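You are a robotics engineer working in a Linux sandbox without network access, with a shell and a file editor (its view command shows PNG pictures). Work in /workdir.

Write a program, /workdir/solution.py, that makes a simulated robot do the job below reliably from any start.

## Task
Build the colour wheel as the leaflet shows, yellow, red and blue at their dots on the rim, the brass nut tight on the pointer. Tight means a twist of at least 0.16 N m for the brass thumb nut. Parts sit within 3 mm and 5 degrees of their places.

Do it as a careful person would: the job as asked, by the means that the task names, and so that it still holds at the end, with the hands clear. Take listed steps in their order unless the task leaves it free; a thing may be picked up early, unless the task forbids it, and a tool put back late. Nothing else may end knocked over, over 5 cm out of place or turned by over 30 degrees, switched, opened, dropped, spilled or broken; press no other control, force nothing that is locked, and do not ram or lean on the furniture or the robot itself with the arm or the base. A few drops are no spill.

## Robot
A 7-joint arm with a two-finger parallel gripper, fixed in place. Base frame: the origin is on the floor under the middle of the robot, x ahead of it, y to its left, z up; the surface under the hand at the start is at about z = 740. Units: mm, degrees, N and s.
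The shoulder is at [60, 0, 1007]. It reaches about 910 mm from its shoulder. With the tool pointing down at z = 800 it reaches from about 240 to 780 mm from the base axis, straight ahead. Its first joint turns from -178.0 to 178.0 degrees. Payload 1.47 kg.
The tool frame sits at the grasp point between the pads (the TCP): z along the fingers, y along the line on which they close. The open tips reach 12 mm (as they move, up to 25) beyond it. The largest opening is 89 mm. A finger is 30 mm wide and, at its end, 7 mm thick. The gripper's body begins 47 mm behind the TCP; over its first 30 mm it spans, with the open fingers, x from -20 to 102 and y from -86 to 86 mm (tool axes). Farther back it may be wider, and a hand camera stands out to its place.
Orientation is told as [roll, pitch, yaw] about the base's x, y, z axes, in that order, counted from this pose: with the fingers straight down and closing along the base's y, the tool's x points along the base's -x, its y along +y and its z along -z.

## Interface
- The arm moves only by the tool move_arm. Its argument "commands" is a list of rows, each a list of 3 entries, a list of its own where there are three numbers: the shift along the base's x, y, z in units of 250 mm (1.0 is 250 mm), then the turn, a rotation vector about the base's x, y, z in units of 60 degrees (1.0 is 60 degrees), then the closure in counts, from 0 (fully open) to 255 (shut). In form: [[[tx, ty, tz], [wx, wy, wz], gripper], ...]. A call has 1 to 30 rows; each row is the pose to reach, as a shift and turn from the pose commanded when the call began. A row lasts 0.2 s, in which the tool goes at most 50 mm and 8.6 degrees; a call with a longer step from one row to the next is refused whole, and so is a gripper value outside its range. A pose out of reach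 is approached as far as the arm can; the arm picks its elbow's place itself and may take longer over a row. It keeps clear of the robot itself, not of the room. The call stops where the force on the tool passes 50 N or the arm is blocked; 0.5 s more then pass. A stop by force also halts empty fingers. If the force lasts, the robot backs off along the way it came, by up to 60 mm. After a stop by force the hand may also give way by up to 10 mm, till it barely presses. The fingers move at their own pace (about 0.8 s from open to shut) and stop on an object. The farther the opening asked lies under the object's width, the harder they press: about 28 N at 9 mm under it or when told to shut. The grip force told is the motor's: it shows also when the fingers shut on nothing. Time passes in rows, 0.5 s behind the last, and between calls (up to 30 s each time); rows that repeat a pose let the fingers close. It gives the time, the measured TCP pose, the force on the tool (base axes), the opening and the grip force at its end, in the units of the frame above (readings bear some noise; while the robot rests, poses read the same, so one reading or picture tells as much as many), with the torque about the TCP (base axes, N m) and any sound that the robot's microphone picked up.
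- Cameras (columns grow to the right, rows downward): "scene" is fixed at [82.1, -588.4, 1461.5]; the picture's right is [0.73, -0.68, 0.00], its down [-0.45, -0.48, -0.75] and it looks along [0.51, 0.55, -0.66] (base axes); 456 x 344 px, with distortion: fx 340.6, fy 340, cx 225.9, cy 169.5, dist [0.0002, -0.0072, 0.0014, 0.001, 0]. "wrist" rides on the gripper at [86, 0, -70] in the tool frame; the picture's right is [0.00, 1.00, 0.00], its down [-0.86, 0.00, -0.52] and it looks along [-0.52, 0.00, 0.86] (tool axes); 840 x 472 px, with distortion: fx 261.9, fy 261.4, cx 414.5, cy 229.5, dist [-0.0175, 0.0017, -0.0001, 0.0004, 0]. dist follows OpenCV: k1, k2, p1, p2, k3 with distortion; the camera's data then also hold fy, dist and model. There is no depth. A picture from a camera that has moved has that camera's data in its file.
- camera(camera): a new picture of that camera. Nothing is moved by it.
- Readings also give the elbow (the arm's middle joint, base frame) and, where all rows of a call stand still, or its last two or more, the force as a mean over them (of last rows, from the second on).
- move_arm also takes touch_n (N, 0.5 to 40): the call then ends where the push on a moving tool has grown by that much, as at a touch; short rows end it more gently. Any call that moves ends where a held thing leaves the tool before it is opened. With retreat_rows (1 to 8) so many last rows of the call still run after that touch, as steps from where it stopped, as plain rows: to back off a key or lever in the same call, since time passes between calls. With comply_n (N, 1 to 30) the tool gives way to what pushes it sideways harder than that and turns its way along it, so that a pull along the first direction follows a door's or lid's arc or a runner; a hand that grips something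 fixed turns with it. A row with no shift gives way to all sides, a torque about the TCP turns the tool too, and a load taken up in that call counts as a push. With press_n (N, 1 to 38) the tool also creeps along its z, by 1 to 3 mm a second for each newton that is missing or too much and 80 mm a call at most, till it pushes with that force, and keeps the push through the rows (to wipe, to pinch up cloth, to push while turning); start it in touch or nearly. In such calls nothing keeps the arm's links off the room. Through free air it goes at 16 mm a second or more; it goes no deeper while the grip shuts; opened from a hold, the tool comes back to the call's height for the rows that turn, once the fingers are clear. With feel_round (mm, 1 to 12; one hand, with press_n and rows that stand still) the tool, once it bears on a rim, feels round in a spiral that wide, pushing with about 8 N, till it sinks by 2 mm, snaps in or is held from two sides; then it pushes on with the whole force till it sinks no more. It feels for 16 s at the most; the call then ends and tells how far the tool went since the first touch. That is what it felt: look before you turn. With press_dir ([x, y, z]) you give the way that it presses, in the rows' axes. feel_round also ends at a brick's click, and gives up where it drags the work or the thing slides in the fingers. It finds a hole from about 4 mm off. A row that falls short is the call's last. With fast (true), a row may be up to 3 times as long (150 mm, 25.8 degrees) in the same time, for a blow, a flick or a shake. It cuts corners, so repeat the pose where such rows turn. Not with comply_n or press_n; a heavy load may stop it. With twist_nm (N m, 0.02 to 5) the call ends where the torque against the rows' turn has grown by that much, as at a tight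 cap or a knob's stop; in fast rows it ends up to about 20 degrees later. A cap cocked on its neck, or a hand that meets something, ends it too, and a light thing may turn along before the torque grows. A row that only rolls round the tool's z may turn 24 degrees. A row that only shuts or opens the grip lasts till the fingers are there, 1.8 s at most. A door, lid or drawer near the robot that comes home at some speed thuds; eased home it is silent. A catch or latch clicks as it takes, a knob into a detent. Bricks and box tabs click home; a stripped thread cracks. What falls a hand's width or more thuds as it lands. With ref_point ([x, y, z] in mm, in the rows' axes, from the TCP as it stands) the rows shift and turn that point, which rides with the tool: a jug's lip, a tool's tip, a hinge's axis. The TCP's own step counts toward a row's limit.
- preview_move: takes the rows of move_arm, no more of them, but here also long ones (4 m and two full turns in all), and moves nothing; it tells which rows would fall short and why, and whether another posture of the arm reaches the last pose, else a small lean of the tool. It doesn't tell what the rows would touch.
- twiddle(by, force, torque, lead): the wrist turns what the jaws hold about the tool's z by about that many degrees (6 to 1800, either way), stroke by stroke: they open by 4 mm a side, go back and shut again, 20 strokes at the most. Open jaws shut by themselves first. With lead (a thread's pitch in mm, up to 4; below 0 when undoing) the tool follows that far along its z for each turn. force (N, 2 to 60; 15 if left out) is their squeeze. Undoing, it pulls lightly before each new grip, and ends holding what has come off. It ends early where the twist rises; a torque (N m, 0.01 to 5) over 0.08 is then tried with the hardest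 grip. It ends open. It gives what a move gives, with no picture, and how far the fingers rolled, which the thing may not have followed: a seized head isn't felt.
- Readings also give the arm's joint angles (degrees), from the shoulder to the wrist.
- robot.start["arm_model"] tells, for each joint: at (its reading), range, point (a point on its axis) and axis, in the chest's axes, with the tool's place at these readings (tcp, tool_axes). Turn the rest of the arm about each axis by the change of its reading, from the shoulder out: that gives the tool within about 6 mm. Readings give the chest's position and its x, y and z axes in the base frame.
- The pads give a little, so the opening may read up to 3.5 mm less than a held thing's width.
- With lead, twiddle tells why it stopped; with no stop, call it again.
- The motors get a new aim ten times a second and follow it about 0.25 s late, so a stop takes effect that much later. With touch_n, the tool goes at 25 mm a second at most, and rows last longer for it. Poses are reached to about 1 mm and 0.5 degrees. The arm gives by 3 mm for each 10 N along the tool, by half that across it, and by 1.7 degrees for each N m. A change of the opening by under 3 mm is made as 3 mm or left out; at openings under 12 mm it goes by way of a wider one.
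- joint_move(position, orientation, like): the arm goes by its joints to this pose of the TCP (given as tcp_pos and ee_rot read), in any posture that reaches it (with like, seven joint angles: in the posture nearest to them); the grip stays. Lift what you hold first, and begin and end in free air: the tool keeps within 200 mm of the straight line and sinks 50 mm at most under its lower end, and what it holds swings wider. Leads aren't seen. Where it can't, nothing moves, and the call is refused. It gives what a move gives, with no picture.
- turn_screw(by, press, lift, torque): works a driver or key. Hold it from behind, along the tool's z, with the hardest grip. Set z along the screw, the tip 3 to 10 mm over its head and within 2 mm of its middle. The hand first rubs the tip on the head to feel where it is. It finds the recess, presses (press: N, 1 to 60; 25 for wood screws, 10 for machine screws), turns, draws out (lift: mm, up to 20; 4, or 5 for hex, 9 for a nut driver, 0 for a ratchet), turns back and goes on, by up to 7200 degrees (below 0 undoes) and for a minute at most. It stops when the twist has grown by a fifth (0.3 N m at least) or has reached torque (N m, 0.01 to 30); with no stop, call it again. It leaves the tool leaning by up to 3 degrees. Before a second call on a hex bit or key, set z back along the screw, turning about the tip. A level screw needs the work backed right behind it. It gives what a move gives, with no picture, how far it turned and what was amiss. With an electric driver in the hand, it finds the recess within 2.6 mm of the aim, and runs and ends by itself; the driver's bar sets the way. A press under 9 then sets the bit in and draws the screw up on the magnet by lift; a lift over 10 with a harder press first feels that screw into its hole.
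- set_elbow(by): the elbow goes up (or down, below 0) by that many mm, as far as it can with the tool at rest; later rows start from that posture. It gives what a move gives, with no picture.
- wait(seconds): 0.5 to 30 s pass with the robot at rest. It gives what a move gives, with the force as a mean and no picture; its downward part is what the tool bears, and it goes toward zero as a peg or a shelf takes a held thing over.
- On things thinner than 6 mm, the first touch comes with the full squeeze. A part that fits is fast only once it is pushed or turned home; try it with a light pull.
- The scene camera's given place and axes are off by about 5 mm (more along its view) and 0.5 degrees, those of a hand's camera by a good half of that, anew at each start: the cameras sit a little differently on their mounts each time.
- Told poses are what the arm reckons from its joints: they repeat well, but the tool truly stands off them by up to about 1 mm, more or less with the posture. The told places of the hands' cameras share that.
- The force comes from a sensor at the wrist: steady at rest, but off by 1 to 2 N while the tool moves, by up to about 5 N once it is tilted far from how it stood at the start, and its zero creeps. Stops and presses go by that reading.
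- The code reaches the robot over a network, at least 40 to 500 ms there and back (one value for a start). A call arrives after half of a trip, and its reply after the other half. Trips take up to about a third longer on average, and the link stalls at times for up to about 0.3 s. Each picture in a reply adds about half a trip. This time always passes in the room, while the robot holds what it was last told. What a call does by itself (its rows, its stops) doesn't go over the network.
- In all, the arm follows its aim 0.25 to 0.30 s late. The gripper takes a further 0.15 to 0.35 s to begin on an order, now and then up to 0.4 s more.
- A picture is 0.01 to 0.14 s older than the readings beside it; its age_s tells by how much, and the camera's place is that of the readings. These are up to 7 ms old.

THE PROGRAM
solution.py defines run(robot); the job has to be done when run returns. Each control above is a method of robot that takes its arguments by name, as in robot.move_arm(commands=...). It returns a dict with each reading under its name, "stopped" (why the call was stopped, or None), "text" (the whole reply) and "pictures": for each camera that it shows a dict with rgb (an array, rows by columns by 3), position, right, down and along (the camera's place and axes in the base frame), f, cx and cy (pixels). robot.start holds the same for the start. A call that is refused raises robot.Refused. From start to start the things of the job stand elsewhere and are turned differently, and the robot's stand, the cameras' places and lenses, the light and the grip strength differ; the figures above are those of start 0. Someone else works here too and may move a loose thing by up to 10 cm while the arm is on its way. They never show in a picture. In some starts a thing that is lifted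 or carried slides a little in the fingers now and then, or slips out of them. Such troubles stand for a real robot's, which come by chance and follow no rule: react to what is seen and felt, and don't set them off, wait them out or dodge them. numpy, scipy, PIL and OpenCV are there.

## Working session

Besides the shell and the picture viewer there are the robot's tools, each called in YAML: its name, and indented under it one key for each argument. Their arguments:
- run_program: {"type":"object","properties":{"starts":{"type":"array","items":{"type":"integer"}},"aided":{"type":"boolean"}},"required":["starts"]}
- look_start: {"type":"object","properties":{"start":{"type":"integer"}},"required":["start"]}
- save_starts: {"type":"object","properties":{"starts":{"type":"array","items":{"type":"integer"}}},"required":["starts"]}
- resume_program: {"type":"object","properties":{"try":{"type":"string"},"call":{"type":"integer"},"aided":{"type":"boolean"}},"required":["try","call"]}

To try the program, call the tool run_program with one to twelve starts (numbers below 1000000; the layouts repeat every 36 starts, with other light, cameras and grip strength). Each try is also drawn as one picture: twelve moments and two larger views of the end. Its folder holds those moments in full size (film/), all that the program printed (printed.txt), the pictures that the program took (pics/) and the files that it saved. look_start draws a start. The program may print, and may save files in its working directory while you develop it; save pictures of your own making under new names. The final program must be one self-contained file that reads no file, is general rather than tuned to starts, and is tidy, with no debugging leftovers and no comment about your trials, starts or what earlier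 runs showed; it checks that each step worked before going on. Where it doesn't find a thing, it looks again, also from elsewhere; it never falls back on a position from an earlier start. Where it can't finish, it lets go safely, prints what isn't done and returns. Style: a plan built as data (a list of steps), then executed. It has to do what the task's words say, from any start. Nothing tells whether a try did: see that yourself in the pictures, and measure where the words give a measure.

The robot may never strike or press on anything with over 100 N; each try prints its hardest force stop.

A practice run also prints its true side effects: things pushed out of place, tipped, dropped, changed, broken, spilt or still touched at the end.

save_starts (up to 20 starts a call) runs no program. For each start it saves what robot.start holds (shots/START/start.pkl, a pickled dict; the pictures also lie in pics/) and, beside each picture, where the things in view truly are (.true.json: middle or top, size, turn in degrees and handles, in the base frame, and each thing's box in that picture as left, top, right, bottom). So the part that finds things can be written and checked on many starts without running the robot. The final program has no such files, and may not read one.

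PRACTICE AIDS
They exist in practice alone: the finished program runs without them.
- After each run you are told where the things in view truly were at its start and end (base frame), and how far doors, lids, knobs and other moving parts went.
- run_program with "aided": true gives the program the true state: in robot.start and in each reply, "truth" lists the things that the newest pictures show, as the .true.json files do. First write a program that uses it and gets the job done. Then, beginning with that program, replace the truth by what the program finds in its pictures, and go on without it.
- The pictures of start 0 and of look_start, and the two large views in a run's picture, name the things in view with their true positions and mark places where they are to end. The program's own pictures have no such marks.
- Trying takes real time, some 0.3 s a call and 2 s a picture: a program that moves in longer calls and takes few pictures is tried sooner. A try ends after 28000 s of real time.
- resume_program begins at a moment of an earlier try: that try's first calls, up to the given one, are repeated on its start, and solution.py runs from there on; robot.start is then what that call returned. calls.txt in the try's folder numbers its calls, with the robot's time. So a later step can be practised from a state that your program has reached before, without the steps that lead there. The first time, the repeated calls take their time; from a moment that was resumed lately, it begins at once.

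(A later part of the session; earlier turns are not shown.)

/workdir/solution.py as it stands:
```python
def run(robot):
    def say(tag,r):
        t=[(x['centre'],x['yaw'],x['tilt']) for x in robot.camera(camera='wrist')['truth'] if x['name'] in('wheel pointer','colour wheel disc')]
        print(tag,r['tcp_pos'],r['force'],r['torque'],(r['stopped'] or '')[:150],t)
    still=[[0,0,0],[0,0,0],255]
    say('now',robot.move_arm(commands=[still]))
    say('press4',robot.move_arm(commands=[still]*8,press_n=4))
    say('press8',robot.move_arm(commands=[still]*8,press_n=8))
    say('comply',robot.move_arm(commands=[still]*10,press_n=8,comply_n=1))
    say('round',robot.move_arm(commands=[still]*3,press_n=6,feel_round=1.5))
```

```bash
cd /workdir && cat mk.sh && wc -l src/*.py dev_*.py && cat src/a_geometry.py src/b_pictures.py
```

```text
#!/bin/bash
# usage: mk.sh [extra files...]
cd /workdir; cat src/[a-y]_*.py "$@" > solution.py; python -m py_compile solution.py && wc -l solution.py
  191 src/a_geometry.py
  280 src/b_pictures.py
  306 src/c_shapes.py
   95 src/d_arm.py
  328 src/e_bench.py
  301 src/f_job.py
   47 src/g_plan.py
   23 dev_tail.py
   49 dev_trace.py
 1620 total
"""Builds the colour wheel of the leaflet: twelve segments, the sleeve, the pointer and the nut.

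Everything is measured with the wrist camera. Each part has an edge model that is fitted to the
pictures, on the table before it is taken and in the hand, together with the disc, before it is
set in. Units are mm, degrees and N; poses are 4 x 4 matrices in the base frame.
"""
from collections import Counter, namedtuple
from contextlib import suppress
from functools import cached_property, partial

import cv2
import numpy as np
from scipy.spatial.transform import Rotation


class Setback(Exception):
    """An attempt has failed in a way that another look and another go can mend."""


# ---------------------------------------------------------------- geometry

X, Y, Z = np.eye(3)


def frame(rotation=np.eye(3), position=(0, 0, 0)):
    pose = np.eye(4)
    pose[:3, :3], pose[:3, 3] = rotation, position
    return pose


def shift(x=0.0, y=0.0, z=0.0):
    return frame(position=(x, y, z))


def turn(vector):
    """The turn by a rotation vector."""
    return frame(cv2.Rodrigues(np.radians(np.asarray(vector, float)))[0])


def inverse(pose):
    return frame(pose[:3, :3].T, -pose[:3, :3].T @ pose[:3, 3])


def apply(pose, points):
    return np.asarray(points, float) @ pose[:3, :3].T + pose[:3, 3]


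def nudged(pose, step, axes=np.eye(3)):
    """The pose shifted by step[:3] and turned on the spot by step[3:], both in the given axes."""
    step = np.asarray(step, float)
    return frame(turn(axes @ step[3:6])[:3, :3] @ pose[:3, :3], pose[:3, 3] + axes @ step[:3])


def difference(goal, pose):
    """The step that nudges pose to goal."""
    rotation = Rotation.from_matrix(goal[:3, :3] @ pose[:3, :3].T)
    return np.r_[goal[:3, 3] - pose[:3, 3], rotation.as_rotvec(degrees=True)]


def length(vector):
    return np.linalg.norm(vector, axis=-1)


def unit(vector):
    return vector / (length(vector)[..., None] + 1e-12)


def wrapped(angle):
    return (angle + 180) % 360 - 180


def heading(vector):
    return np.degrees(np.arctan2(vector[1], vector[0]))


def angle_between(first, second):
    return np.degrees(np.arccos(np.clip(first @ second, -1, 1)))


def swing(source, target):
    """The rotation vector of the shortest turn from one unit vector to another."""
    return unit(np.cross(source, target)) * angle_between(source, target)


def arc(radius, angles, z=0.0):
    angles = np.radians(angles)
    return np.c_[radius * np.cos(angles), radius * np.sin(angles), np.full(len(angles), float(z))]


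def ring(radius, z=0.0, count=36):
    return arc(radius, np.arange(count) * 360 / count, z)


def corners(box):
    return np.stack(np.meshgrid(*box), -1).reshape(-1, 3).astype(float)


def ramp(values, zero, one):
    return np.clip((values - zero) / (one - zero), 0, 1)


def disk(radius):
    return cv2.getStructuringElement(cv2.MORPH_ELLIPSE, (2 * int(radius) + 1,) * 2)


# ---------------------------------------------------------------- the hand and the arm's reach

TIP = 25.0                  # the half-shut fingers end this far beyond the TCP
DOWN = frame(np.diag([-1.0, 1.0, -1.0]))
CAMERA = frame(np.array([[0, -0.8559, -0.5171], [1, 0, 0], [0, -0.5171, 0.8559]]), (86.3, 0, -69.5))
BODY_BOXES = [((-38, 38), (-60, 60), (-150, -47)),
              ((38, 108), (-30, 30), (-110, -52)),
              ((-55, 55), (-55, 55), (-300, -150))]

TABLE_HEIGHT = 740.0
SHOULDER = np.array([60.0, 0.0, 1007.0])
UPPER_ARM, FOREARM, WRIST_OFFSET, HAND_LENGTH = 297.7, 351.2, 76.0, 247.0


def finger_boxes(opening):
    """Both fingers and their links as (x, y, z) ranges in the tool frame."""
    half = opening / 2
    sections = [(15, half, half + 7, 5, TIP), (15, half, half + 12, -17, 5),
                (17, half - 1, half + 19, -28, -17), (17, half - 1, half + 46, -50, -28)]
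    return [((-depth, depth), sorted((side * inner, side * outer)), (back, front))
            for depth, inner, outer, back, front in sections for side in (-1, 1)]


def distance_to(boxes, points):
    """The least distance between some boxes and some points."""
    boxes, points = np.array(boxes, float), points[:, None]
    gaps = np.maximum(boxes[..., 0] - points, points - boxes[..., 1]).clip(0)
    return length(gaps).min(initial=np.inf)


def posture(tool):
    """The joint angles, roughly, that reach a pose with the elbow up; None if it is out of reach."""
    across, along = tool[:3, 0], tool[:3, 2]
    flange = tool[:3, 3] - HAND_LENGTH * along - SHOULDER
    forearm = unit(flange * [1, 1, 0])
    for _ in range(4):
        bend = unit(forearm - along * (forearm @ along))
        wrist = flange - WRIST_OFFSET * bend
        outward, span = unit(wrist * [1, 1, 0]), np.clip(length(wrist), 100, 645)
        at_shoulder, at_elbow = (np.degrees(np.arccos((a * a + b * b - c * c) / (2 * a * b)))
                                 for a, b, c in ((UPPER_ARM, span, FOREARM),
                                                 (UPPER_ARM, FOREARM, span)))
        shoulder = angle_between(unit(wrist), Z) - at_shoulder - 10.2
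        elbow = 202.9 - at_elbow
        forearm = apply(turn(np.cross(Z, outward) * (shoulder + elbow)), Z)
    pitch = angle_between(forearm, along)
    roll = np.degrees(np.arctan2(along @ np.cross(bend, across), bend @ across))
    twist = angle_between(unit(np.cross(forearm, along)), np.cross(Z, outward))
    if 142 < length(wrist) < 630 and pitch > 12 and twist < 100 and abs(roll) < 153:
        return [float(angle) for angle in (heading(wrist), shoulder, 0, elbow, 0, pitch, roll)]
    return None


def to_polar(tool):
    """A tool pose as azimuth, radius, height, two leans and a spin (0: the camera is outermost)."""
    offset = tool[:3, 3] - SHOULDER
    local = turn(-Z * heading(offset)) @ tool
    lean = swing(-Z, local[:3, 2])
    spin = heading((turn(-lean) @ local)[:3, 0])
    return np.r_[heading(offset), length(offset[:2]), tool[2, 3], lean[:2], spin]


def from_polar(azimuth, radius, z, sideways, inwards, spin):
    return (shift(*SHOULDER[:2]) @ turn(Z * azimuth) @ shift(radius, 0, z)
            @ turn((sideways, inwards, 0)) @ turn(Z * (spin + 180)) @ DOWN)


def rows_needed(start, goal):
    step = difference(goal, start)
    return max(length(step[:3]) / 45, length(step[3:]) / 8)


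def eased(rows):
    """Shares of a way that takes so many full rows, for a gentle start and end."""
    return (1 - np.cos(np.linspace(0, np.pi, int(1.6 * rows) + 3)[1:])) / 2


def steps_to(start, goal, count):
    """The poses of a straight move at an even pace."""
    return [nudged(start, difference(goal, start) * k / count) for k in range(1, count + 1)]


def line(start, goal):
    """The poses of a straight move that starts and ends gently."""
    step = difference(goal, start)
    return [nudged(start, share * step) for share in eased(rows_needed(start, goal))]


# ---------------------------------------------------------------- pictures

Paint = namedtuple("Paint", "hue saturation value tolerance")   # value: as a share of white

WOOD = Paint(29, 0.52, 0.75, 6)
BRASS = Paint(42, 0.62, 0.80, 7)
PAINTS = {
    "large yellow": Paint(47, 0.79, 1.05, 7), "pale yellow": Paint(50, 0.34, 1.08, 10),
    "large orange": Paint(24, 0.73, 1.14, 7), "pale orange": Paint(29, 0.42, 1.05, 8),
    "large red": Paint(1, 0.71, 0.88, 9), "pale red": Paint(5, 0.36, 1.05, 11),
    "large purple": Paint(269, 0.53, 0.70, 16), "pale purple": Paint(273, 0.25, 0.94, 20),
    "large blue": Paint(223, 0.68, 0.86, 14), "pale blue": Paint(215, 0.33, 1.01, 16),
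    "large green": Paint(130, 0.55, 0.66, 20), "pale green": Paint(112, 0.24, 0.94, 28),
}


def rgb_of(paint):
    return cv2.cvtColor(np.float32([[paint[:3]]]), cv2.COLOR_HSV2RGB)[0, 0]


def chroma_of(paint):
    """The paint's colour less its grey part."""
    return rgb_of(paint) - rgb_of(paint).mean()


def white_of(picture):
    """The colour that white has in this light, from the nearly grey pixels."""
    pixels = picture["rgb"][:300:3, ::3].reshape(-1, 3).astype(np.float32)
    top = pixels.max(1)
    grey = pixels[(pixels.min(1) > 0.7 * top) & (top > 60) & (top < 250)]
    cast = np.median(grey / grey.mean(1, keepdims=True), 0)
    return cast * np.percentile(pixels.mean(1), 80)


def told_pose(picture):
    u, _, vt = np.linalg.svd(np.c_[picture["right"], picture["down"], picture["along"]])
    return frame(u @ vt, picture["position"])


class Chart:
    """A square grid on a level plane: rows run along x and columns along y."""

    def __init__(self, centre, half_size, pitch):
        self.pitch, self.z = pitch, centre[2]
        self.xs, self.ys = (centre[k] + np.arange(-half_size[k], half_size[k] + 1e-6, pitch)
                            for k in range(2))
        x, y = np.meshgrid(self.xs, self.ys, indexing="ij")
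        self.points = np.stack([x, y, np.full_like(x, self.z)], -1)


class View:
    """A picture of the wrist camera with the poses that camera and tool had."""

    def __init__(self, picture, camera, tool, opening, white):
        self.camera, self.tool, self.opening = camera, tool, opening
        self.focal = np.array([picture["f"], picture.get("fy", picture["f"])])
        self.centre = np.array([picture["cx"], picture["cy"]])
        self.lens = np.array(picture.get("dist", np.zeros(5)), float)
        self.rgb = cv2.GaussianBlur(picture["rgb"] / white, (0, 0), 0.7).astype(np.float32)
        self.size = self.rgb.shape[:2]
        self.maps = {}

    @property
    def eye(self):
        return self.camera[:3, 3]

    def project(self, points):
        local = (points - self.eye) @ self.camera[:3, :3]
        depth = np.maximum(local[..., 2], 1.0)
        x, y = (np.clip(local[..., k] / depth, -2.5, 2.5) for k in range(2))
        k1, k2, p1, p2, k3 = self.lens
        r2 = x * x + y * y
        gain = 1 + r2 * (k1 + r2 * (k2 + r2 * k3))
        u = x * gain + 2 * p1 * x * y + p2 * (r2 + 2 * x * x)
        v = y * gain + 2 * p2 * x * y + p1 * (r2 + 2 * y * y)
        return np.stack([u, v], -1) * self.focal + self.centre

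    def ground(self, pixel, z):
        """The point at height z that a pixel shows."""
        flat = (np.array([[pixel]], float) - self.centre) / self.focal
        ray = self.camera[:3, :3] @ np.r_[cv2.undistortPoints(flat, np.eye(3), self.lens)[0, 0], 1]
        return self.eye + ray * (z - self.eye[2]) / min(ray[2], -1e-3)

    @staticmethod
    def sample(image, pixels, outside=0.0, order=cv2.INTER_LINEAR):
        grid = np.float32(pixels).reshape(len(pixels), -1, 2)
        values = cv2.remap(image, grid, None, order, borderValue=(outside,) * 4)
        return values.reshape(pixels.shape[:-1] + image.shape[2:])

    def hull(self, points):
        """The indices of the points that make up their convex outline in the picture."""
        return cv2.convexHull(np.float32(self.project(points)), returnPoints=False).ravel()

    def stencil(self, polygons, margin=0):
        """1 inside the given polygons of the room, else 0."""
        mask = np.zeros(self.size, np.uint8)
        for polygon in polygons:
            cv2.fillPoly(mask, [np.int32(self.project(polygon) * 16)], 1, shift=4)
        return np.float32(cv2.dilate(mask, disk(margin)) if margin else mask)

    @cached_property
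    def hand(self):
        """1 where the hand hides the room."""
        solids = [apply(self.tool, corners(box)) for box in finger_boxes(self.opening)]
        solids.append(apply(self.tool, corners(((-20, 20), (-90, 90), (-70, -43)))))
        return self.stencil([solid[self.hull(solid)] for solid in solids], 2)

    @cached_property
    def grey(self):
        return self.rgb.mean(2)

    @cached_property
    def hsv(self):
        return cv2.split(cv2.cvtColor(self.rgb, cv2.COLOR_RGB2HSV))

    def tint(self, direction):
        """How much of a colour direction each pixel has."""
        key = tuple(direction)
        if key not in self.maps:
            self.maps[key] = self.rgb @ np.float32(unit(direction))
        return self.maps[key]

    def likeness(self, paint):
        """0 to 1 for each pixel: whether it shows this paint, lit or shaded."""
        if paint not in self.maps:
            hue, saturation, value = self.hsv
            share = saturation / paint.saturation
            match = (ramp(abs(wrapped(hue - paint.hue)), 1.5 * paint.tolerance, paint.tolerance)
                     * ramp(share, 0.45, 0.7) * ramp(share, 2.1, 1.7)
                     * ramp(share * value / paint.value, 0.15, 0.3))
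            self.maps[paint] = np.float32(match)
        return self.maps[paint]

    @cached_property
    def blackness(self):
        """0 to 1 for each pixel: whether it shows something colourless and darker than the mat."""
        _, saturation, value = self.hsv
        return np.float32(ramp(value, 0.50, 0.25) * ramp(saturation, 0.35, 0.2))


# ---------------------------------------------------------------- fitting edge models

# Model points, their outward normals in the picture, and an image that falls off across them.
Edges = namedtuple("Edges", "points normals image")
Fit = namedtuple("Fit", "pose quality")

FROM_AFAR = ((10, False), (7, False), (4, False), (2.5, True), (1.5, True))
FROM_NEARBY = FROM_AFAR[2:]


def curve_edges(view, pose, points, outward, image):
    """Edges along a level curve of a model."""
    here = view.project(apply(pose, points))
    ahead = unit(view.project(apply(pose, points + 0.2 * np.cross(outward, Z))) - here)
    normals = ahead[:, ::-1] * [-1, 1]
    side = np.sum((view.project(apply(pose, points + 0.2 * outward)) - here) * normals, 1)
    return Edges(points, normals * np.sign(side)[:, None], image)


def outline_edges(view, pose, solid, image, spacing=2.5):
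    """Edges along the silhouette of a convex solid."""
    loop = solid[view.hull(apply(pose, solid))]
    loop = np.r_[loop, loop[:1]]
    pixels = view.project(apply(pose, loop))
    steps = np.diff(pixels, axis=0)
    run = np.r_[0, np.cumsum(length(steps))]
    marks = np.arange(spacing / 2, run[-1], spacing)
    side = np.searchsorted(run, marks) - 1
    share = (marks - run[side]) / (run[side + 1] - run[side])
    normals = unit(steps[side])[:, ::-1] * [-1, 1]
    normals *= np.sign(np.sum((pixels[side] - pixels.mean(0)) * normals, 1))[:, None]
    return Edges(loop[side] + share[:, None] * (loop[side + 1] - loop[side]), normals, image)


def chosen(edges, keep):
    return Edges(edges.points[keep], edges.normals[keep], edges.image)


def unhidden(view, pose, edges, mask):
    """The edges that lie in the picture and off the mask."""
    if not len(edges.points):
        return edges
    return chosen(edges, view.sample(mask, view.project(apply(pose, edges.points)), 1.0) < 0.01)


def match_edges(view, pose, edges, reach):
    """For each edge point the steepest fall of its image within reach pixels along the normal."""
    pixels = view.project(apply(pose, edges.points))
    offsets = np.arange(-reach - 1, reach + 1.01, 0.5)
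    lines = pixels[:, None] + offsets[:, None] * edges.normals[:, None]
    along = edges.normals[:, None, ::-1] * [-1, 1]
    profile = sum(view.sample(edges.image, lines + k * along, order=cv2.INTER_CUBIC)
                  for k in (-1, 0, 1)) / 3
    fall, offsets = profile[:, :-2] - profile[:, 2:], offsets[1:-1]
    peaks = (fall[:, 1:-1] >= fall[:, :-2]) & (fall[:, 1:-1] > fall[:, 2:])
    merit = peaks * fall[:, 1:-1] * (1 - 0.3 * (offsets[1:-1] / reach) ** 2)
    best, rows = merit.argmax(1) + 1, np.arange(len(pixels))
    before, peak, after = (fall[rows, best + k] for k in (-1, 0, 1))
    offset = offsets[best] + 0.25 * (after - before) / np.maximum(2 * peak - before - after, 1e-6)
    found = merit.max(1) > max(0.25 * np.percentile(peak, 75), 0.008)
    targets = pixels + offset[:, None] * edges.normals
    return edges.points[found], edges.normals[found], targets[found]


def fit_model(shape, views, place, spread, stages, blind=None):
    """Finds the x for which place(x, view) lays the shape's edges on those of the views.

    spread tells how far each entry of x is expected from zero. Returns x and the share of the
    visible edge points that were met.
    """
    spread = np.asarray(spread, float)
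    x, quality = np.zeros(len(spread)), 0.0
    for reach, fine in stages:
        matches, visible = [], 0
        for view in views:
            pose = place(x, view)
            mask = view.hand if blind is None else np.maximum(view.hand, blind)
            sets = [unhidden(view, pose, edges, mask) for edges in shape.edges(view, pose, fine)]
            visible += sum(len(edges.points) for edges in sets)
            found = [match_edges(view, pose, edges, reach) for edges in sets if len(edges.points)]
            if found:
                matches.append((view, *map(np.concatenate, zip(*found))))
        if sum(len(match[1]) for match in matches) < 12:
            return x, 0.0

        def misses(guess):
            return np.concatenate([
                np.sum((view.project(apply(place(guess, view), points)) - targets) * normals, 1)
                for view, points, normals, targets in matches])

        miss = misses(x)
        slopes = np.array([(misses(x + step) - miss) / 0.01 for step in 0.01 * np.eye(len(x))]).T
        for _ in range(4):
            weighted = slopes.T / (1 + (3 * miss / reach) ** 2)
            x = x - np.linalg.solve(weighted @ slopes + np.diag(spread ** -2),
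                                    weighted @ miss + x / spread ** 2)
            miss = misses(x)
        quality = np.sum(np.exp(-0.5 * (miss / 0.75) ** 2)) / visible
    return x, quality


def fit_pose(shape, views, guess, spread, stages=FROM_AFAR, axes=np.eye(3), blind=None):
    """The pose near guess that suits the views best."""
    x, quality = fit_model(shape, views, lambda x, _: nudged(guess, x, axes), spread, stages, blind)
    return Fit(nudged(guess, x, axes), quality)


def best_of(fits):
    return max(fits, key=lambda fit: fit.quality, default=Fit(None, 0.0))


def match_template(image, chart, outline, turns, count=4):
    """The places (score, pose) where a flat outline covers a bright patch of a chart's image."""
    radius = int(length(outline[:, :2]).max() / chart.pitch) + 5
    slack = radius // 2
    kernels = []
    for angle in turns:
        inside = np.zeros((2 * radius + 1,) * 2, np.uint8)
        polygon = apply(turn(Z * angle), outline)[:, 1::-1] / chart.pitch + radius
        cv2.fillPoly(inside, [np.int32(polygon * 16)], 1, shift=4)
        border = cv2.dilate(inside, disk(4)) - cv2.dilate(inside, disk(1))
        kernels.append(np.float32(inside / inside.sum() - border / border.sum()))
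    density = (cv2.filter2D(image, -1, kernels[0]) if len(kernels) == 1
               else cv2.GaussianBlur(image, (0, 0), radius / 2.5))
    padded = np.pad(image, radius + slack)
    places = []
    for _ in range(count):
        row, column = np.unravel_index(density.argmax(), density.shape)
        if density[row, column] < 0.03:
            break
        cv2.circle(density, (int(column), int(row)), radius, 0, -1)
        size = 2 * (radius + slack) + 1
        window = padded[row:row + size, column:column + size]
        scores = np.array([cv2.matchTemplate(window, kernel, cv2.TM_CCORR) for kernel in kernels])
        k, i, j = np.unravel_index(scores.argmax(), scores.shape)
        position = chart.points[row, column] + chart.pitch * np.array([i - slack, j - slack, 0])
        places.append((scores.max(), shift(*position) @ turn(Z * turns[k])))
    return places
```

```bash
cd /workdir && cat src/c_shapes.py src/d_arm.py
```

```text
# ---------------------------------------------------------------- the things on the bench

def prism(outline, bottom, top, layers=2):
    return np.concatenate([outline + Z * z for z in np.linspace(bottom, top, layers)])


def between(start, end, count):
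    return np.linspace(start, end, count + 2)[1:-1]


def polygon(vertices, spacing):
    """Points on the sides of a counter-clockwise polygon, and the outward normals there."""
    vertices = np.array([(x, y, 0.0) for x, y in vertices])
    sides = list(zip(vertices, np.roll(vertices, -1, 0)))
    points = [between(start, end, int(length(end - start) / spacing)) for start, end in sides]
    normals = [unit(np.cross(end - start, Z)) for start, end in sides]
    return np.concatenate(points), np.repeat(normals, [len(side) for side in points], 0)


class Board:
    """The dark work board under the disc. The origin lies in the middle of its top."""

    HALF_SIZE, THICKNESS = (160, 440), 9.0
    UNDER_DISC = shift(22, 0, -23)

    def __init__(self):
        x, y = self.HALF_SIZE
        self.outline, self.outward = polygon([(x, -y), (x, y), (-x, y), (-x, -y)], 8)
        # The hand keeps off the leaflet that leans behind the board and off the wall at its left.
        leaflet = [(x + 28 + 0.3 * z, across, z)
                   for across in range(-345, 346, 15) for z in range(0, 330, 15)]
        wall = [(along, y + 210, z) for along in range(-400, 300, 25) for z in range(0, 500, 25)]
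        self.surroundings = np.array(leaflet + wall, float)

    def edges(self, view, pose, fine):
        return [curve_edges(view, pose, self.outline, self.outward, view.tint(-np.ones(3)))]


class Disc:
    """The origin lies in the middle, level with the ribs; x points to the yellow dot."""

    RADIUS, POCKET_DEPTH, POST_HEIGHT = 135.0, 7.0, 52.0
    DOTS = {"large yellow": 0, "large blue": 120, "large red": -120}

    def __init__(self):
        points, outward = [], []
        for sector in range(0, 360, 60):
            for radius, sense, count in ((self.RADIUS, 1, 14), (120.7, -1, 12), (74.9, 1, 8),
                                         (70.8, -1, 8), (27, 1, 4)):
                angles = sector + between(-26, 26, count)
                points.append(arc(radius, angles))
                outward.append(arc(sense, angles))
            for side in (-1, 1):
                rib = turn(Z * (sector + 30))
                radii = np.r_[between(28, 69, 6), between(76, 119, 6)]
                points.append(apply(rib, np.outer(radii, X) + 2.0 * side * Y))
                outward.append(apply(rib, np.tile(side * Y, (len(radii), 1))))
        self.points, self.outward = np.concatenate(points), np.concatenate(outward)
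        self.cloud = np.r_[self.points, prism(ring(self.RADIUS, 0, 120), -20, 0, 3),
                           prism(ring(4, 0, 6), 0, self.POST_HEIGHT, 14)]

    def edges(self, view, pose, fine):
        return [curve_edges(view, pose, self.points, self.outward, view.grey)]

    def dot_strength(self, view, pose):
        """0 to 3: how clearly the three dots show at their places."""
        return sum(view.sample(view.likeness(PAINTS[name]),
                               view.project(apply(pose, arc(128, [angle]) + ring(2.5, 0, 6)))).mean()
                   for name, angle in self.DOTS.items())

    def sighting(self, view, chart):
        """Where on a chart a view shows the bright rim, turned by its dots; else None."""
        image = view.sample(view.grey, view.project(chart.points))
        reach = int(150 / chart.pitch)
        radii = length(np.mgrid[-reach:reach + 1, -reach:reach + 1].T * chart.pitch)
        rim, beyond = abs(radii - 128) < 6, abs(radii - 143) < 6
        contrast = cv2.filter2D(image, -1, np.float32(rim / rim.sum() - beyond / beyond.sum()))
        centre = chart.points[np.unravel_index(contrast.argmax(), contrast.shape)]
        poses = [shift(*centre) @ turn(Z * angle) for angle in np.arange(0, 360, 1.5)]
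        pose = max(poses, key=lambda pose: self.dot_strength(view, pose))
        return pose if self.dot_strength(view, pose) > 1.0 else None


def grasps_from(holds, spins, base=np.eye(4)):
    """Grasps as (lean, spin, pose of the tool)."""
    return [(lean, spin, base @ turn(Z * spin) @ shift(x=sense * x, z=z) @ turn(-Y * sense * lean)
             @ DOWN @ shift(z=-TIP))
            for lean, x, z in holds for spin in spins for sense in ((1, -1) if lean else (1,))]


class Part:
    """A loose part, whose z axis points up when it is seated. Each kind has:

    solids       convex point sets that make it up
    outline      its shape from above, and the turns at which to look for that
    rests        the ways in which it may lie
    symmetries   the turns that leave it as it is
    width        what the fingers measure when they hold it
    holds        leans of the tool against its axis, each with the x and z of the fingertips
    spins        the turns of the tool about its axis with which it can be held
    seat         its place in the frame of the disc
    entry        how far above the seat it first meets the ribs or the post
    thread       how far above the seat it stays until it is screwed down
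    """

    pose, seated, fast, upside_down = None, False, False, False
    views = ()      # the pictures that show it where it lies now
    turns, spins, poor_spins = [0], [0], []
    rests = symmetries = [np.eye(4)]
    can_lie, play, thread, most_lean = False, 0.05, 0.0, 10

    @cached_property
    def cloud(self):
        return np.concatenate(self.solids)

    @cached_property
    def radius(self):
        return length(self.cloud[:, :2]).max()

    @property
    def grasps(self):
        return grasps_from(self.holds, self.spins)

    def likeness(self, view):
        return view.likeness(self.paint)

    def image(self, view, fine):
        return view.tint(chroma_of(self.paint)) if fine else self.likeness(view)

    def sightings(self, view, chart):
        """Places (score, pose) on a chart where a view shows a patch of its colour and size."""
        image = view.sample(self.likeness(view) * (1 - view.hand), view.project(chart.points))
        return match_template(image, chart, self.outline, self.turns)

    def silhouette(self, view, pose, solids=None):
        placed = [apply(pose, solid) for solid in solids or self.solids]
        return [solid[view.hull(solid)] for solid in placed]

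    def hole_edges(self, view, pose, radius, z):
        """The rim of a dark hole in the end face at z, if that face is turned to the camera."""
        seen = np.sign(z) * unit(apply(inverse(pose), view.eye) - Z * z)[2] > 0.35
        edges = curve_edges(view, pose, ring(radius, z, 24), ring(-1, 0, 24), view.grey)
        return chosen(edges, np.full(24, seen))

    def plate_edges(self, view, pose, fine, top, foot):
        """The silhouette of a plate: the farther rim where its wall faces the camera."""
        eye = apply(inverse(pose), view.eye)
        facing = np.sum((eye - self.outline) * self.outward, 1) > 0
        upper, lower = (self.outline + Z * z for z in ((top, foot) if eye[2] > 0 else (foot, top)))
        edges = curve_edges(view, pose, np.where(facing[:, None], lower, upper), self.outward,
                            self.image(view, fine))
        wall = view.project(apply(pose, upper)) - view.project(apply(pose, lower))
        wall = abs(np.sum(wall * edges.normals, 1))
        blurred = facing & (wall > 0.8) & (wall < 3.5)
        return chosen(edges, ~(blurred & fine))


class Segment(Part):
    """The origin lies at the foot of the knob; x points away from the middle of the wheel."""

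    RADII = {"large": (76.0, 98.0, 120.0), "pale": (28.0, 49.0, 70.0)}      # inner, knob, outer
    HEADINGS = {"yellow": 0, "orange": -60, "red": -120, "purple": 180, "blue": 120, "green": 60}
    # With these spins the fingers hide much of the plate from the camera.
    POOR_SPINS = {"large": (15, 105, 135, 150), "pale": (0, 30, 105, 120, 135, 150, 165)}
    THICKNESS, INSET = 9.8, 2.8

    # A segment that lies knob down is taken by its inner and outer rims.
    RIM_HOLDS = [(0, 0, -13), (0, 0, -8), (30, 5, -6), (60, 12, -2), (60, 12, 2)]

    entry, play = Disc.POCKET_DEPTH, 0.3
    holds = [(0, 0, 1.8), (10, 2, 4.4), (19, 5, 6.7), (28, 7, 8.8)]
    turns, spins = range(0, 360, 10), range(-165, 181, 15)
    rests = [np.eye(4)] + [turn(axis) for axis in np.r_[ring(16, 0, 5), ring(38, 0, 6)]]

    def __init__(self, name):
        size, colour = name.split()
        inner, knob, outer = self.RADII[size]
        self.name, self.paint, self.poor_spins = name, PAINTS[name], self.POOR_SPINS[size]
        self.seat = (turn(Z * self.HEADINGS[colour])
                     @ shift(x=knob, z=self.THICKNESS - Disc.POCKET_DEPTH))

        def rim(radius, shares):
            return arc(radius, shares * (30 - np.degrees(np.arcsin(self.INSET / radius))))

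        far, near = (between(-1, 1, int(radius / 2.5)) for radius in (outer, inner))
        left, right = (between(*(rim(radius, np.array([side]))[0] for radius in (outer, inner)), 16)
                       for side in (1, -1))
        self.outline = np.r_[rim(outer, far), left, rim(inner, -near), right[::-1]] - knob * X
        self.outward = np.r_[unit(rim(outer, far)), arc(1, [120] * 16),
                             -unit(rim(inner, -near)), arc(1, [-120] * 16)]
        self.tops = [np.concatenate([rim(radius, np.linspace(start, start + 0.5, 4))
                                     for radius in np.linspace(inner, outer, 5)]) - knob * X
                     for start in (-1, -0.5, 0, 0.5)]
        self.knob = np.r_[prism(ring(6.4, 0, 28), 0, 13, 3), ring(4, 17.4, 28)]
        self.solids = [prism(top, -self.THICKNESS, 0) for top in self.tops] + [self.knob]

    @property
    def upside_down(self):
        return self.pose[2, 2] < 0

    @property
    def width(self):
        return 43.0 if self.upside_down else 12.8

    @property
    def grasps(self):
        if not self.upside_down:
            return super().grasps
        middle = apply(self.pose, (-0.7, 0, -self.THICKNESS / 2))
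        level = shift(*middle) @ turn(Z * heading(self.pose[:3, 1]))
        return grasps_from(self.RIM_HOLDS, (0, 180), inverse(self.pose) @ level)

    def knob_contrast(self, view, pose):
        """How much the place of the knob stands out from the plate, were it knob up."""
        knob = view.stencil(self.silhouette(view, pose, [self.knob])) * (1 - view.hand)
        plate = view.stencil(self.silhouette(view, pose, self.tops)) * (1 - view.hand)
        knob, plate = view.rgb[knob > 0], view.rgb[plate > knob]
        if min(len(knob), len(plate)) < 15:
            return np.nan
        paint = np.median(plate, 0)
        return np.percentile(length(knob - paint), 35) / length(paint)

    def silhouette(self, view, pose, solids=None):
        exposed = self.tops + [self.knob] if self.seated else None
        return super().silhouette(view, pose, solids or exposed)

    def edges(self, view, pose, fine):
        rim = self.plate_edges(view, pose, fine, -0.8, -1.3 if self.seated else -8.7)
        if apply(inverse(pose), view.eye)[2] < 0:
            return [rim]
        sets = [unhidden(view, pose, rim, view.stencil(self.silhouette(view, pose, [self.knob]), 2))]
        if fine:
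            contrast = 0.75 * rgb_of(WOOD) - rgb_of(self.paint)
            knob = outline_edges(view, pose, self.knob, view.tint(contrast))
            plate = cv2.erode(view.stencil(self.silhouette(view, pose, self.tops)), disk(3))
            sets.append(unhidden(view, pose, knob, 1 - plate))
        return sets


class Sleeve(Part):
    """The origin lies in its middle."""

    name, paint, can_lie = "sleeve", WOOD, True
    solids, outline = [prism(ring(11, 0, 48), -14.5, 14.5, 4)], ring(13)
    rests = [np.eye(4)] + [turn(Z * angle) @ turn(Y * 90) for angle in range(0, 180, 30)]
    symmetries = [turn(Z * angle) @ turn(X * flip) for flip in (0, 180) for angle in range(0, 360, 30)]
    holds = [(0, 0, -3.5), (10, 0, -3), (19, 0, -2), (30, -3.5, -4.5), (60, 1.7, 3), (90, 5, 0)]
    width, seat, entry = 21.9, shift(z=14.5), Disc.POST_HEIGHT

    def edges(self, view, pose, fine):
        sets = [outline_edges(view, pose, self.solids[0], self.image(view, fine))]
        if fine and not self.seated:
            sets += [self.hole_edges(view, pose, 4.3, z) for z in (-14.5, 14.5)]
        return sets


class Pointer(Part):
    """The origin lies in the middle of its hole; x runs along it."""

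    name = "pointer"
    outline, outward = polygon([(100, 0), (20, 12), (-20, 12), (-100, 0), (-20, -12), (20, -12)], 3)
    solids = [prism(outline, -4, 4)]
    turns, symmetries = range(0, 180, 4), [np.eye(4), turn(Z * 180)]
    rests = [np.eye(4), turn(Y * 8), turn(-Y * 8)]
    holds = [(0, 0, -2.2), (19, 0, 2.7)]
    width, seat, entry = 24.0, shift(z=29 + 4) @ turn(Z * 90), Disc.POST_HEIGHT - 29

    def likeness(self, view):
        return view.blackness

    def image(self, view, fine):
        return view.tint(-np.ones(3))

    def edges(self, view, pose, fine):
        sets = [self.plate_edges(view, pose, fine, 3.5, -3.6)]
        if fine and not self.seated:
            sets.append(self.hole_edges(view, pose, 4.2, 4))
        return sets


class Nut(Part):
    """The origin lies in the middle of its eight-lobed head; the shank points down."""

    LOBES = np.arange(22.5, 360, 45)

    name, paint, can_lie = "nut", BRASS, True
    solids = [np.r_[prism(arc(12.6, LOBES), -6, 6.3, 3), arc(11.7, LOBES, 7.1), ring(7, 7.9, 16)],
              prism(ring(7, 0, 32), -13, -6)]
    outline = ring(13)
    rests = ([turn(Z * angle) @ turn(Y * pitch) for pitch in (0, 180) for angle in (0, 22)]
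             + [turn(Z * angle) @ turn(Y * 90) for angle in range(0, 360, 30)])
    symmetries = [turn(Z * angle) for angle in range(0, 360, 45)]
    holds = [(0, 0, -3.5), (10, 0, -3), (19, 0, -2), (30, -2.5, -3.5), (60, 2.5, 2), (90, 5, 0),
             (120, 3, -6.5), (180, 0, -4)]
    width, seat, entry = 25.0, shift(z=29 + 8 + 13), Disc.POST_HEIGHT - 29 - 8
    thread, most_lean = 7.5, 0

    def edges(self, view, pose, fine):
        sets = [unhidden(view, pose, outline_edges(view, pose, solid, self.image(view, fine)),
                         view.stencil(self.silhouette(view, pose, [other])))
                for solid, other in (self.solids, self.solids[::-1])]
        if fine:
            sets.append(self.hole_edges(view, pose, 4.0, -13))
        return sets


# ---------------------------------------------------------------- the robot

OPENINGS = (0, 8, 13.9, 22.8, 32.8, 46.8, 68, 88.7)
CLOSURES = (255, 230, 215, 190, 160, 120, 60, 0)


class Arm:
    """The robot's controls, with poses in the frame in which its camera's place is told."""

    def __init__(self, robot):
        self.robot, self.closure = robot, 0
        self.mount, self.white = np.eye(4), None
        camera = told_pose(robot.start["pictures"]["wrist"])
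        self.offset = (camera @ inverse(CAMERA))[:3, 3] - robot.start["tcp_pos"]
        self.read(robot.start)

    def read(self, reply):
        rotation = Rotation.from_euler("xyz", reply["ee_rot"], degrees=True).as_matrix()
        self.pose = frame(rotation, reply["tcp_pos"] + self.offset) @ DOWN
        self.opening, self.joints = reply["width"], np.array(reply["joint angles"])
        return reply

    def follow(self, poses, **limits):
        """Passes through the poses, one to a row. Returns why it stopped short, or None."""
        start = self.pose
        poses = [pose for before, after in zip([start] + poses, poses)
                 for pose in steps_to(before, after, int(rows_needed(before, after)) + 1)]
        for first in range(0, len(poses), 21):
            chunk = poses[first:first + 21]
            steps = [difference(pose, start) for pose in chunk]
            rows = [[(step[:3] / 250).tolist(), (step[3:] / 60).tolist(), self.closure]
                    for step in steps]
            reply = self.read(self.robot.move_arm(commands=rows, **limits))
            start = chunk[-1]
            if reply["stopped"] or rows_needed(self.pose, start) > 0.25:
                return reply["stopped"] or "the pose is out of reach"
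        return None

    def move(self, poses):
        """Passes through the poses and comes to rest."""
        stop = self.follow(poses + poses[-1:])
        if stop:
            raise Setback(f"a move ended early: {stop}")

    def settle(self, goal):
        """Goes straight to the goal and takes out what the arm is left off by."""
        self.move(line(self.pose, goal))
        for _ in range(2):
            if length(difference(goal, self.pose)[:2]) > 0.2:
                self.move([goal])

    def feel(self, goal, pace, force=4.0):
        """Goes straight to the goal, so many mm to a row. Returns whether it met something."""
        step = difference(goal, self.pose)
        count = int(max(length(step[:3]) / pace, length(step[3:]))) + 1
        return self.follow(steps_to(self.pose, goal, count), touch_n=force) is not None

    def press(self, force):
        """Presses down for two seconds and gives way to the sides."""
        self.read(self.robot.move_arm(commands=[[[0, 0, 0], [0, 0, 0], self.closure]] * 10,
                                      press_n=force, press_dir=[0, 0, -1], comply_n=1.5))

    def grip(self, opening):
        self.closure = round(np.interp(opening, OPENINGS, CLOSURES))
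        self.read(self.robot.move_arm(commands=[[[0, 0, 0], [0, 0, 0], self.closure]] * 2))

    def twist(self, torque, pitch):
        """Screws on what is between the fingers. Returns why that ended, or None if it goes on."""
        reply = self.read(self.robot.twiddle(by=1800, force=15, torque=torque, lead=pitch))
        self.closure = round(np.interp(self.opening, OPENINGS, CLOSURES))
        return reply["stopped"]

    def swing_to(self, goal):
        """Goes by the joints, which also brings the elbow back up."""
        angles = Rotation.from_matrix((goal @ DOWN)[:3, :3]).as_euler("xyz", degrees=True)
        self.read(self.robot.joint_move(position=(goal[:3, 3] - self.offset).tolist(),
                                        orientation=angles.tolist(), like=posture(goal)))

    def raise_elbow(self):
        """Brings the elbow back up if it has wandered to a side."""
        joints = posture(self.pose)
        if joints and (abs(self.joints[2]) > 40 or abs(self.joints[6] - joints[6]) > 15):
            pose = self.pose
            self.swing_to(pose)
            self.move(line(self.pose, pose))

    def look(self):
        picture = self.robot.camera(camera="wrist")["pictures"]["wrist"]
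        if self.white is None:
            self.white = white_of(picture)
        camera = told_pose(picture)
        self.pose = camera @ inverse(CAMERA)
        return View(picture, camera @ self.mount, self.pose, self.opening, self.white)
```

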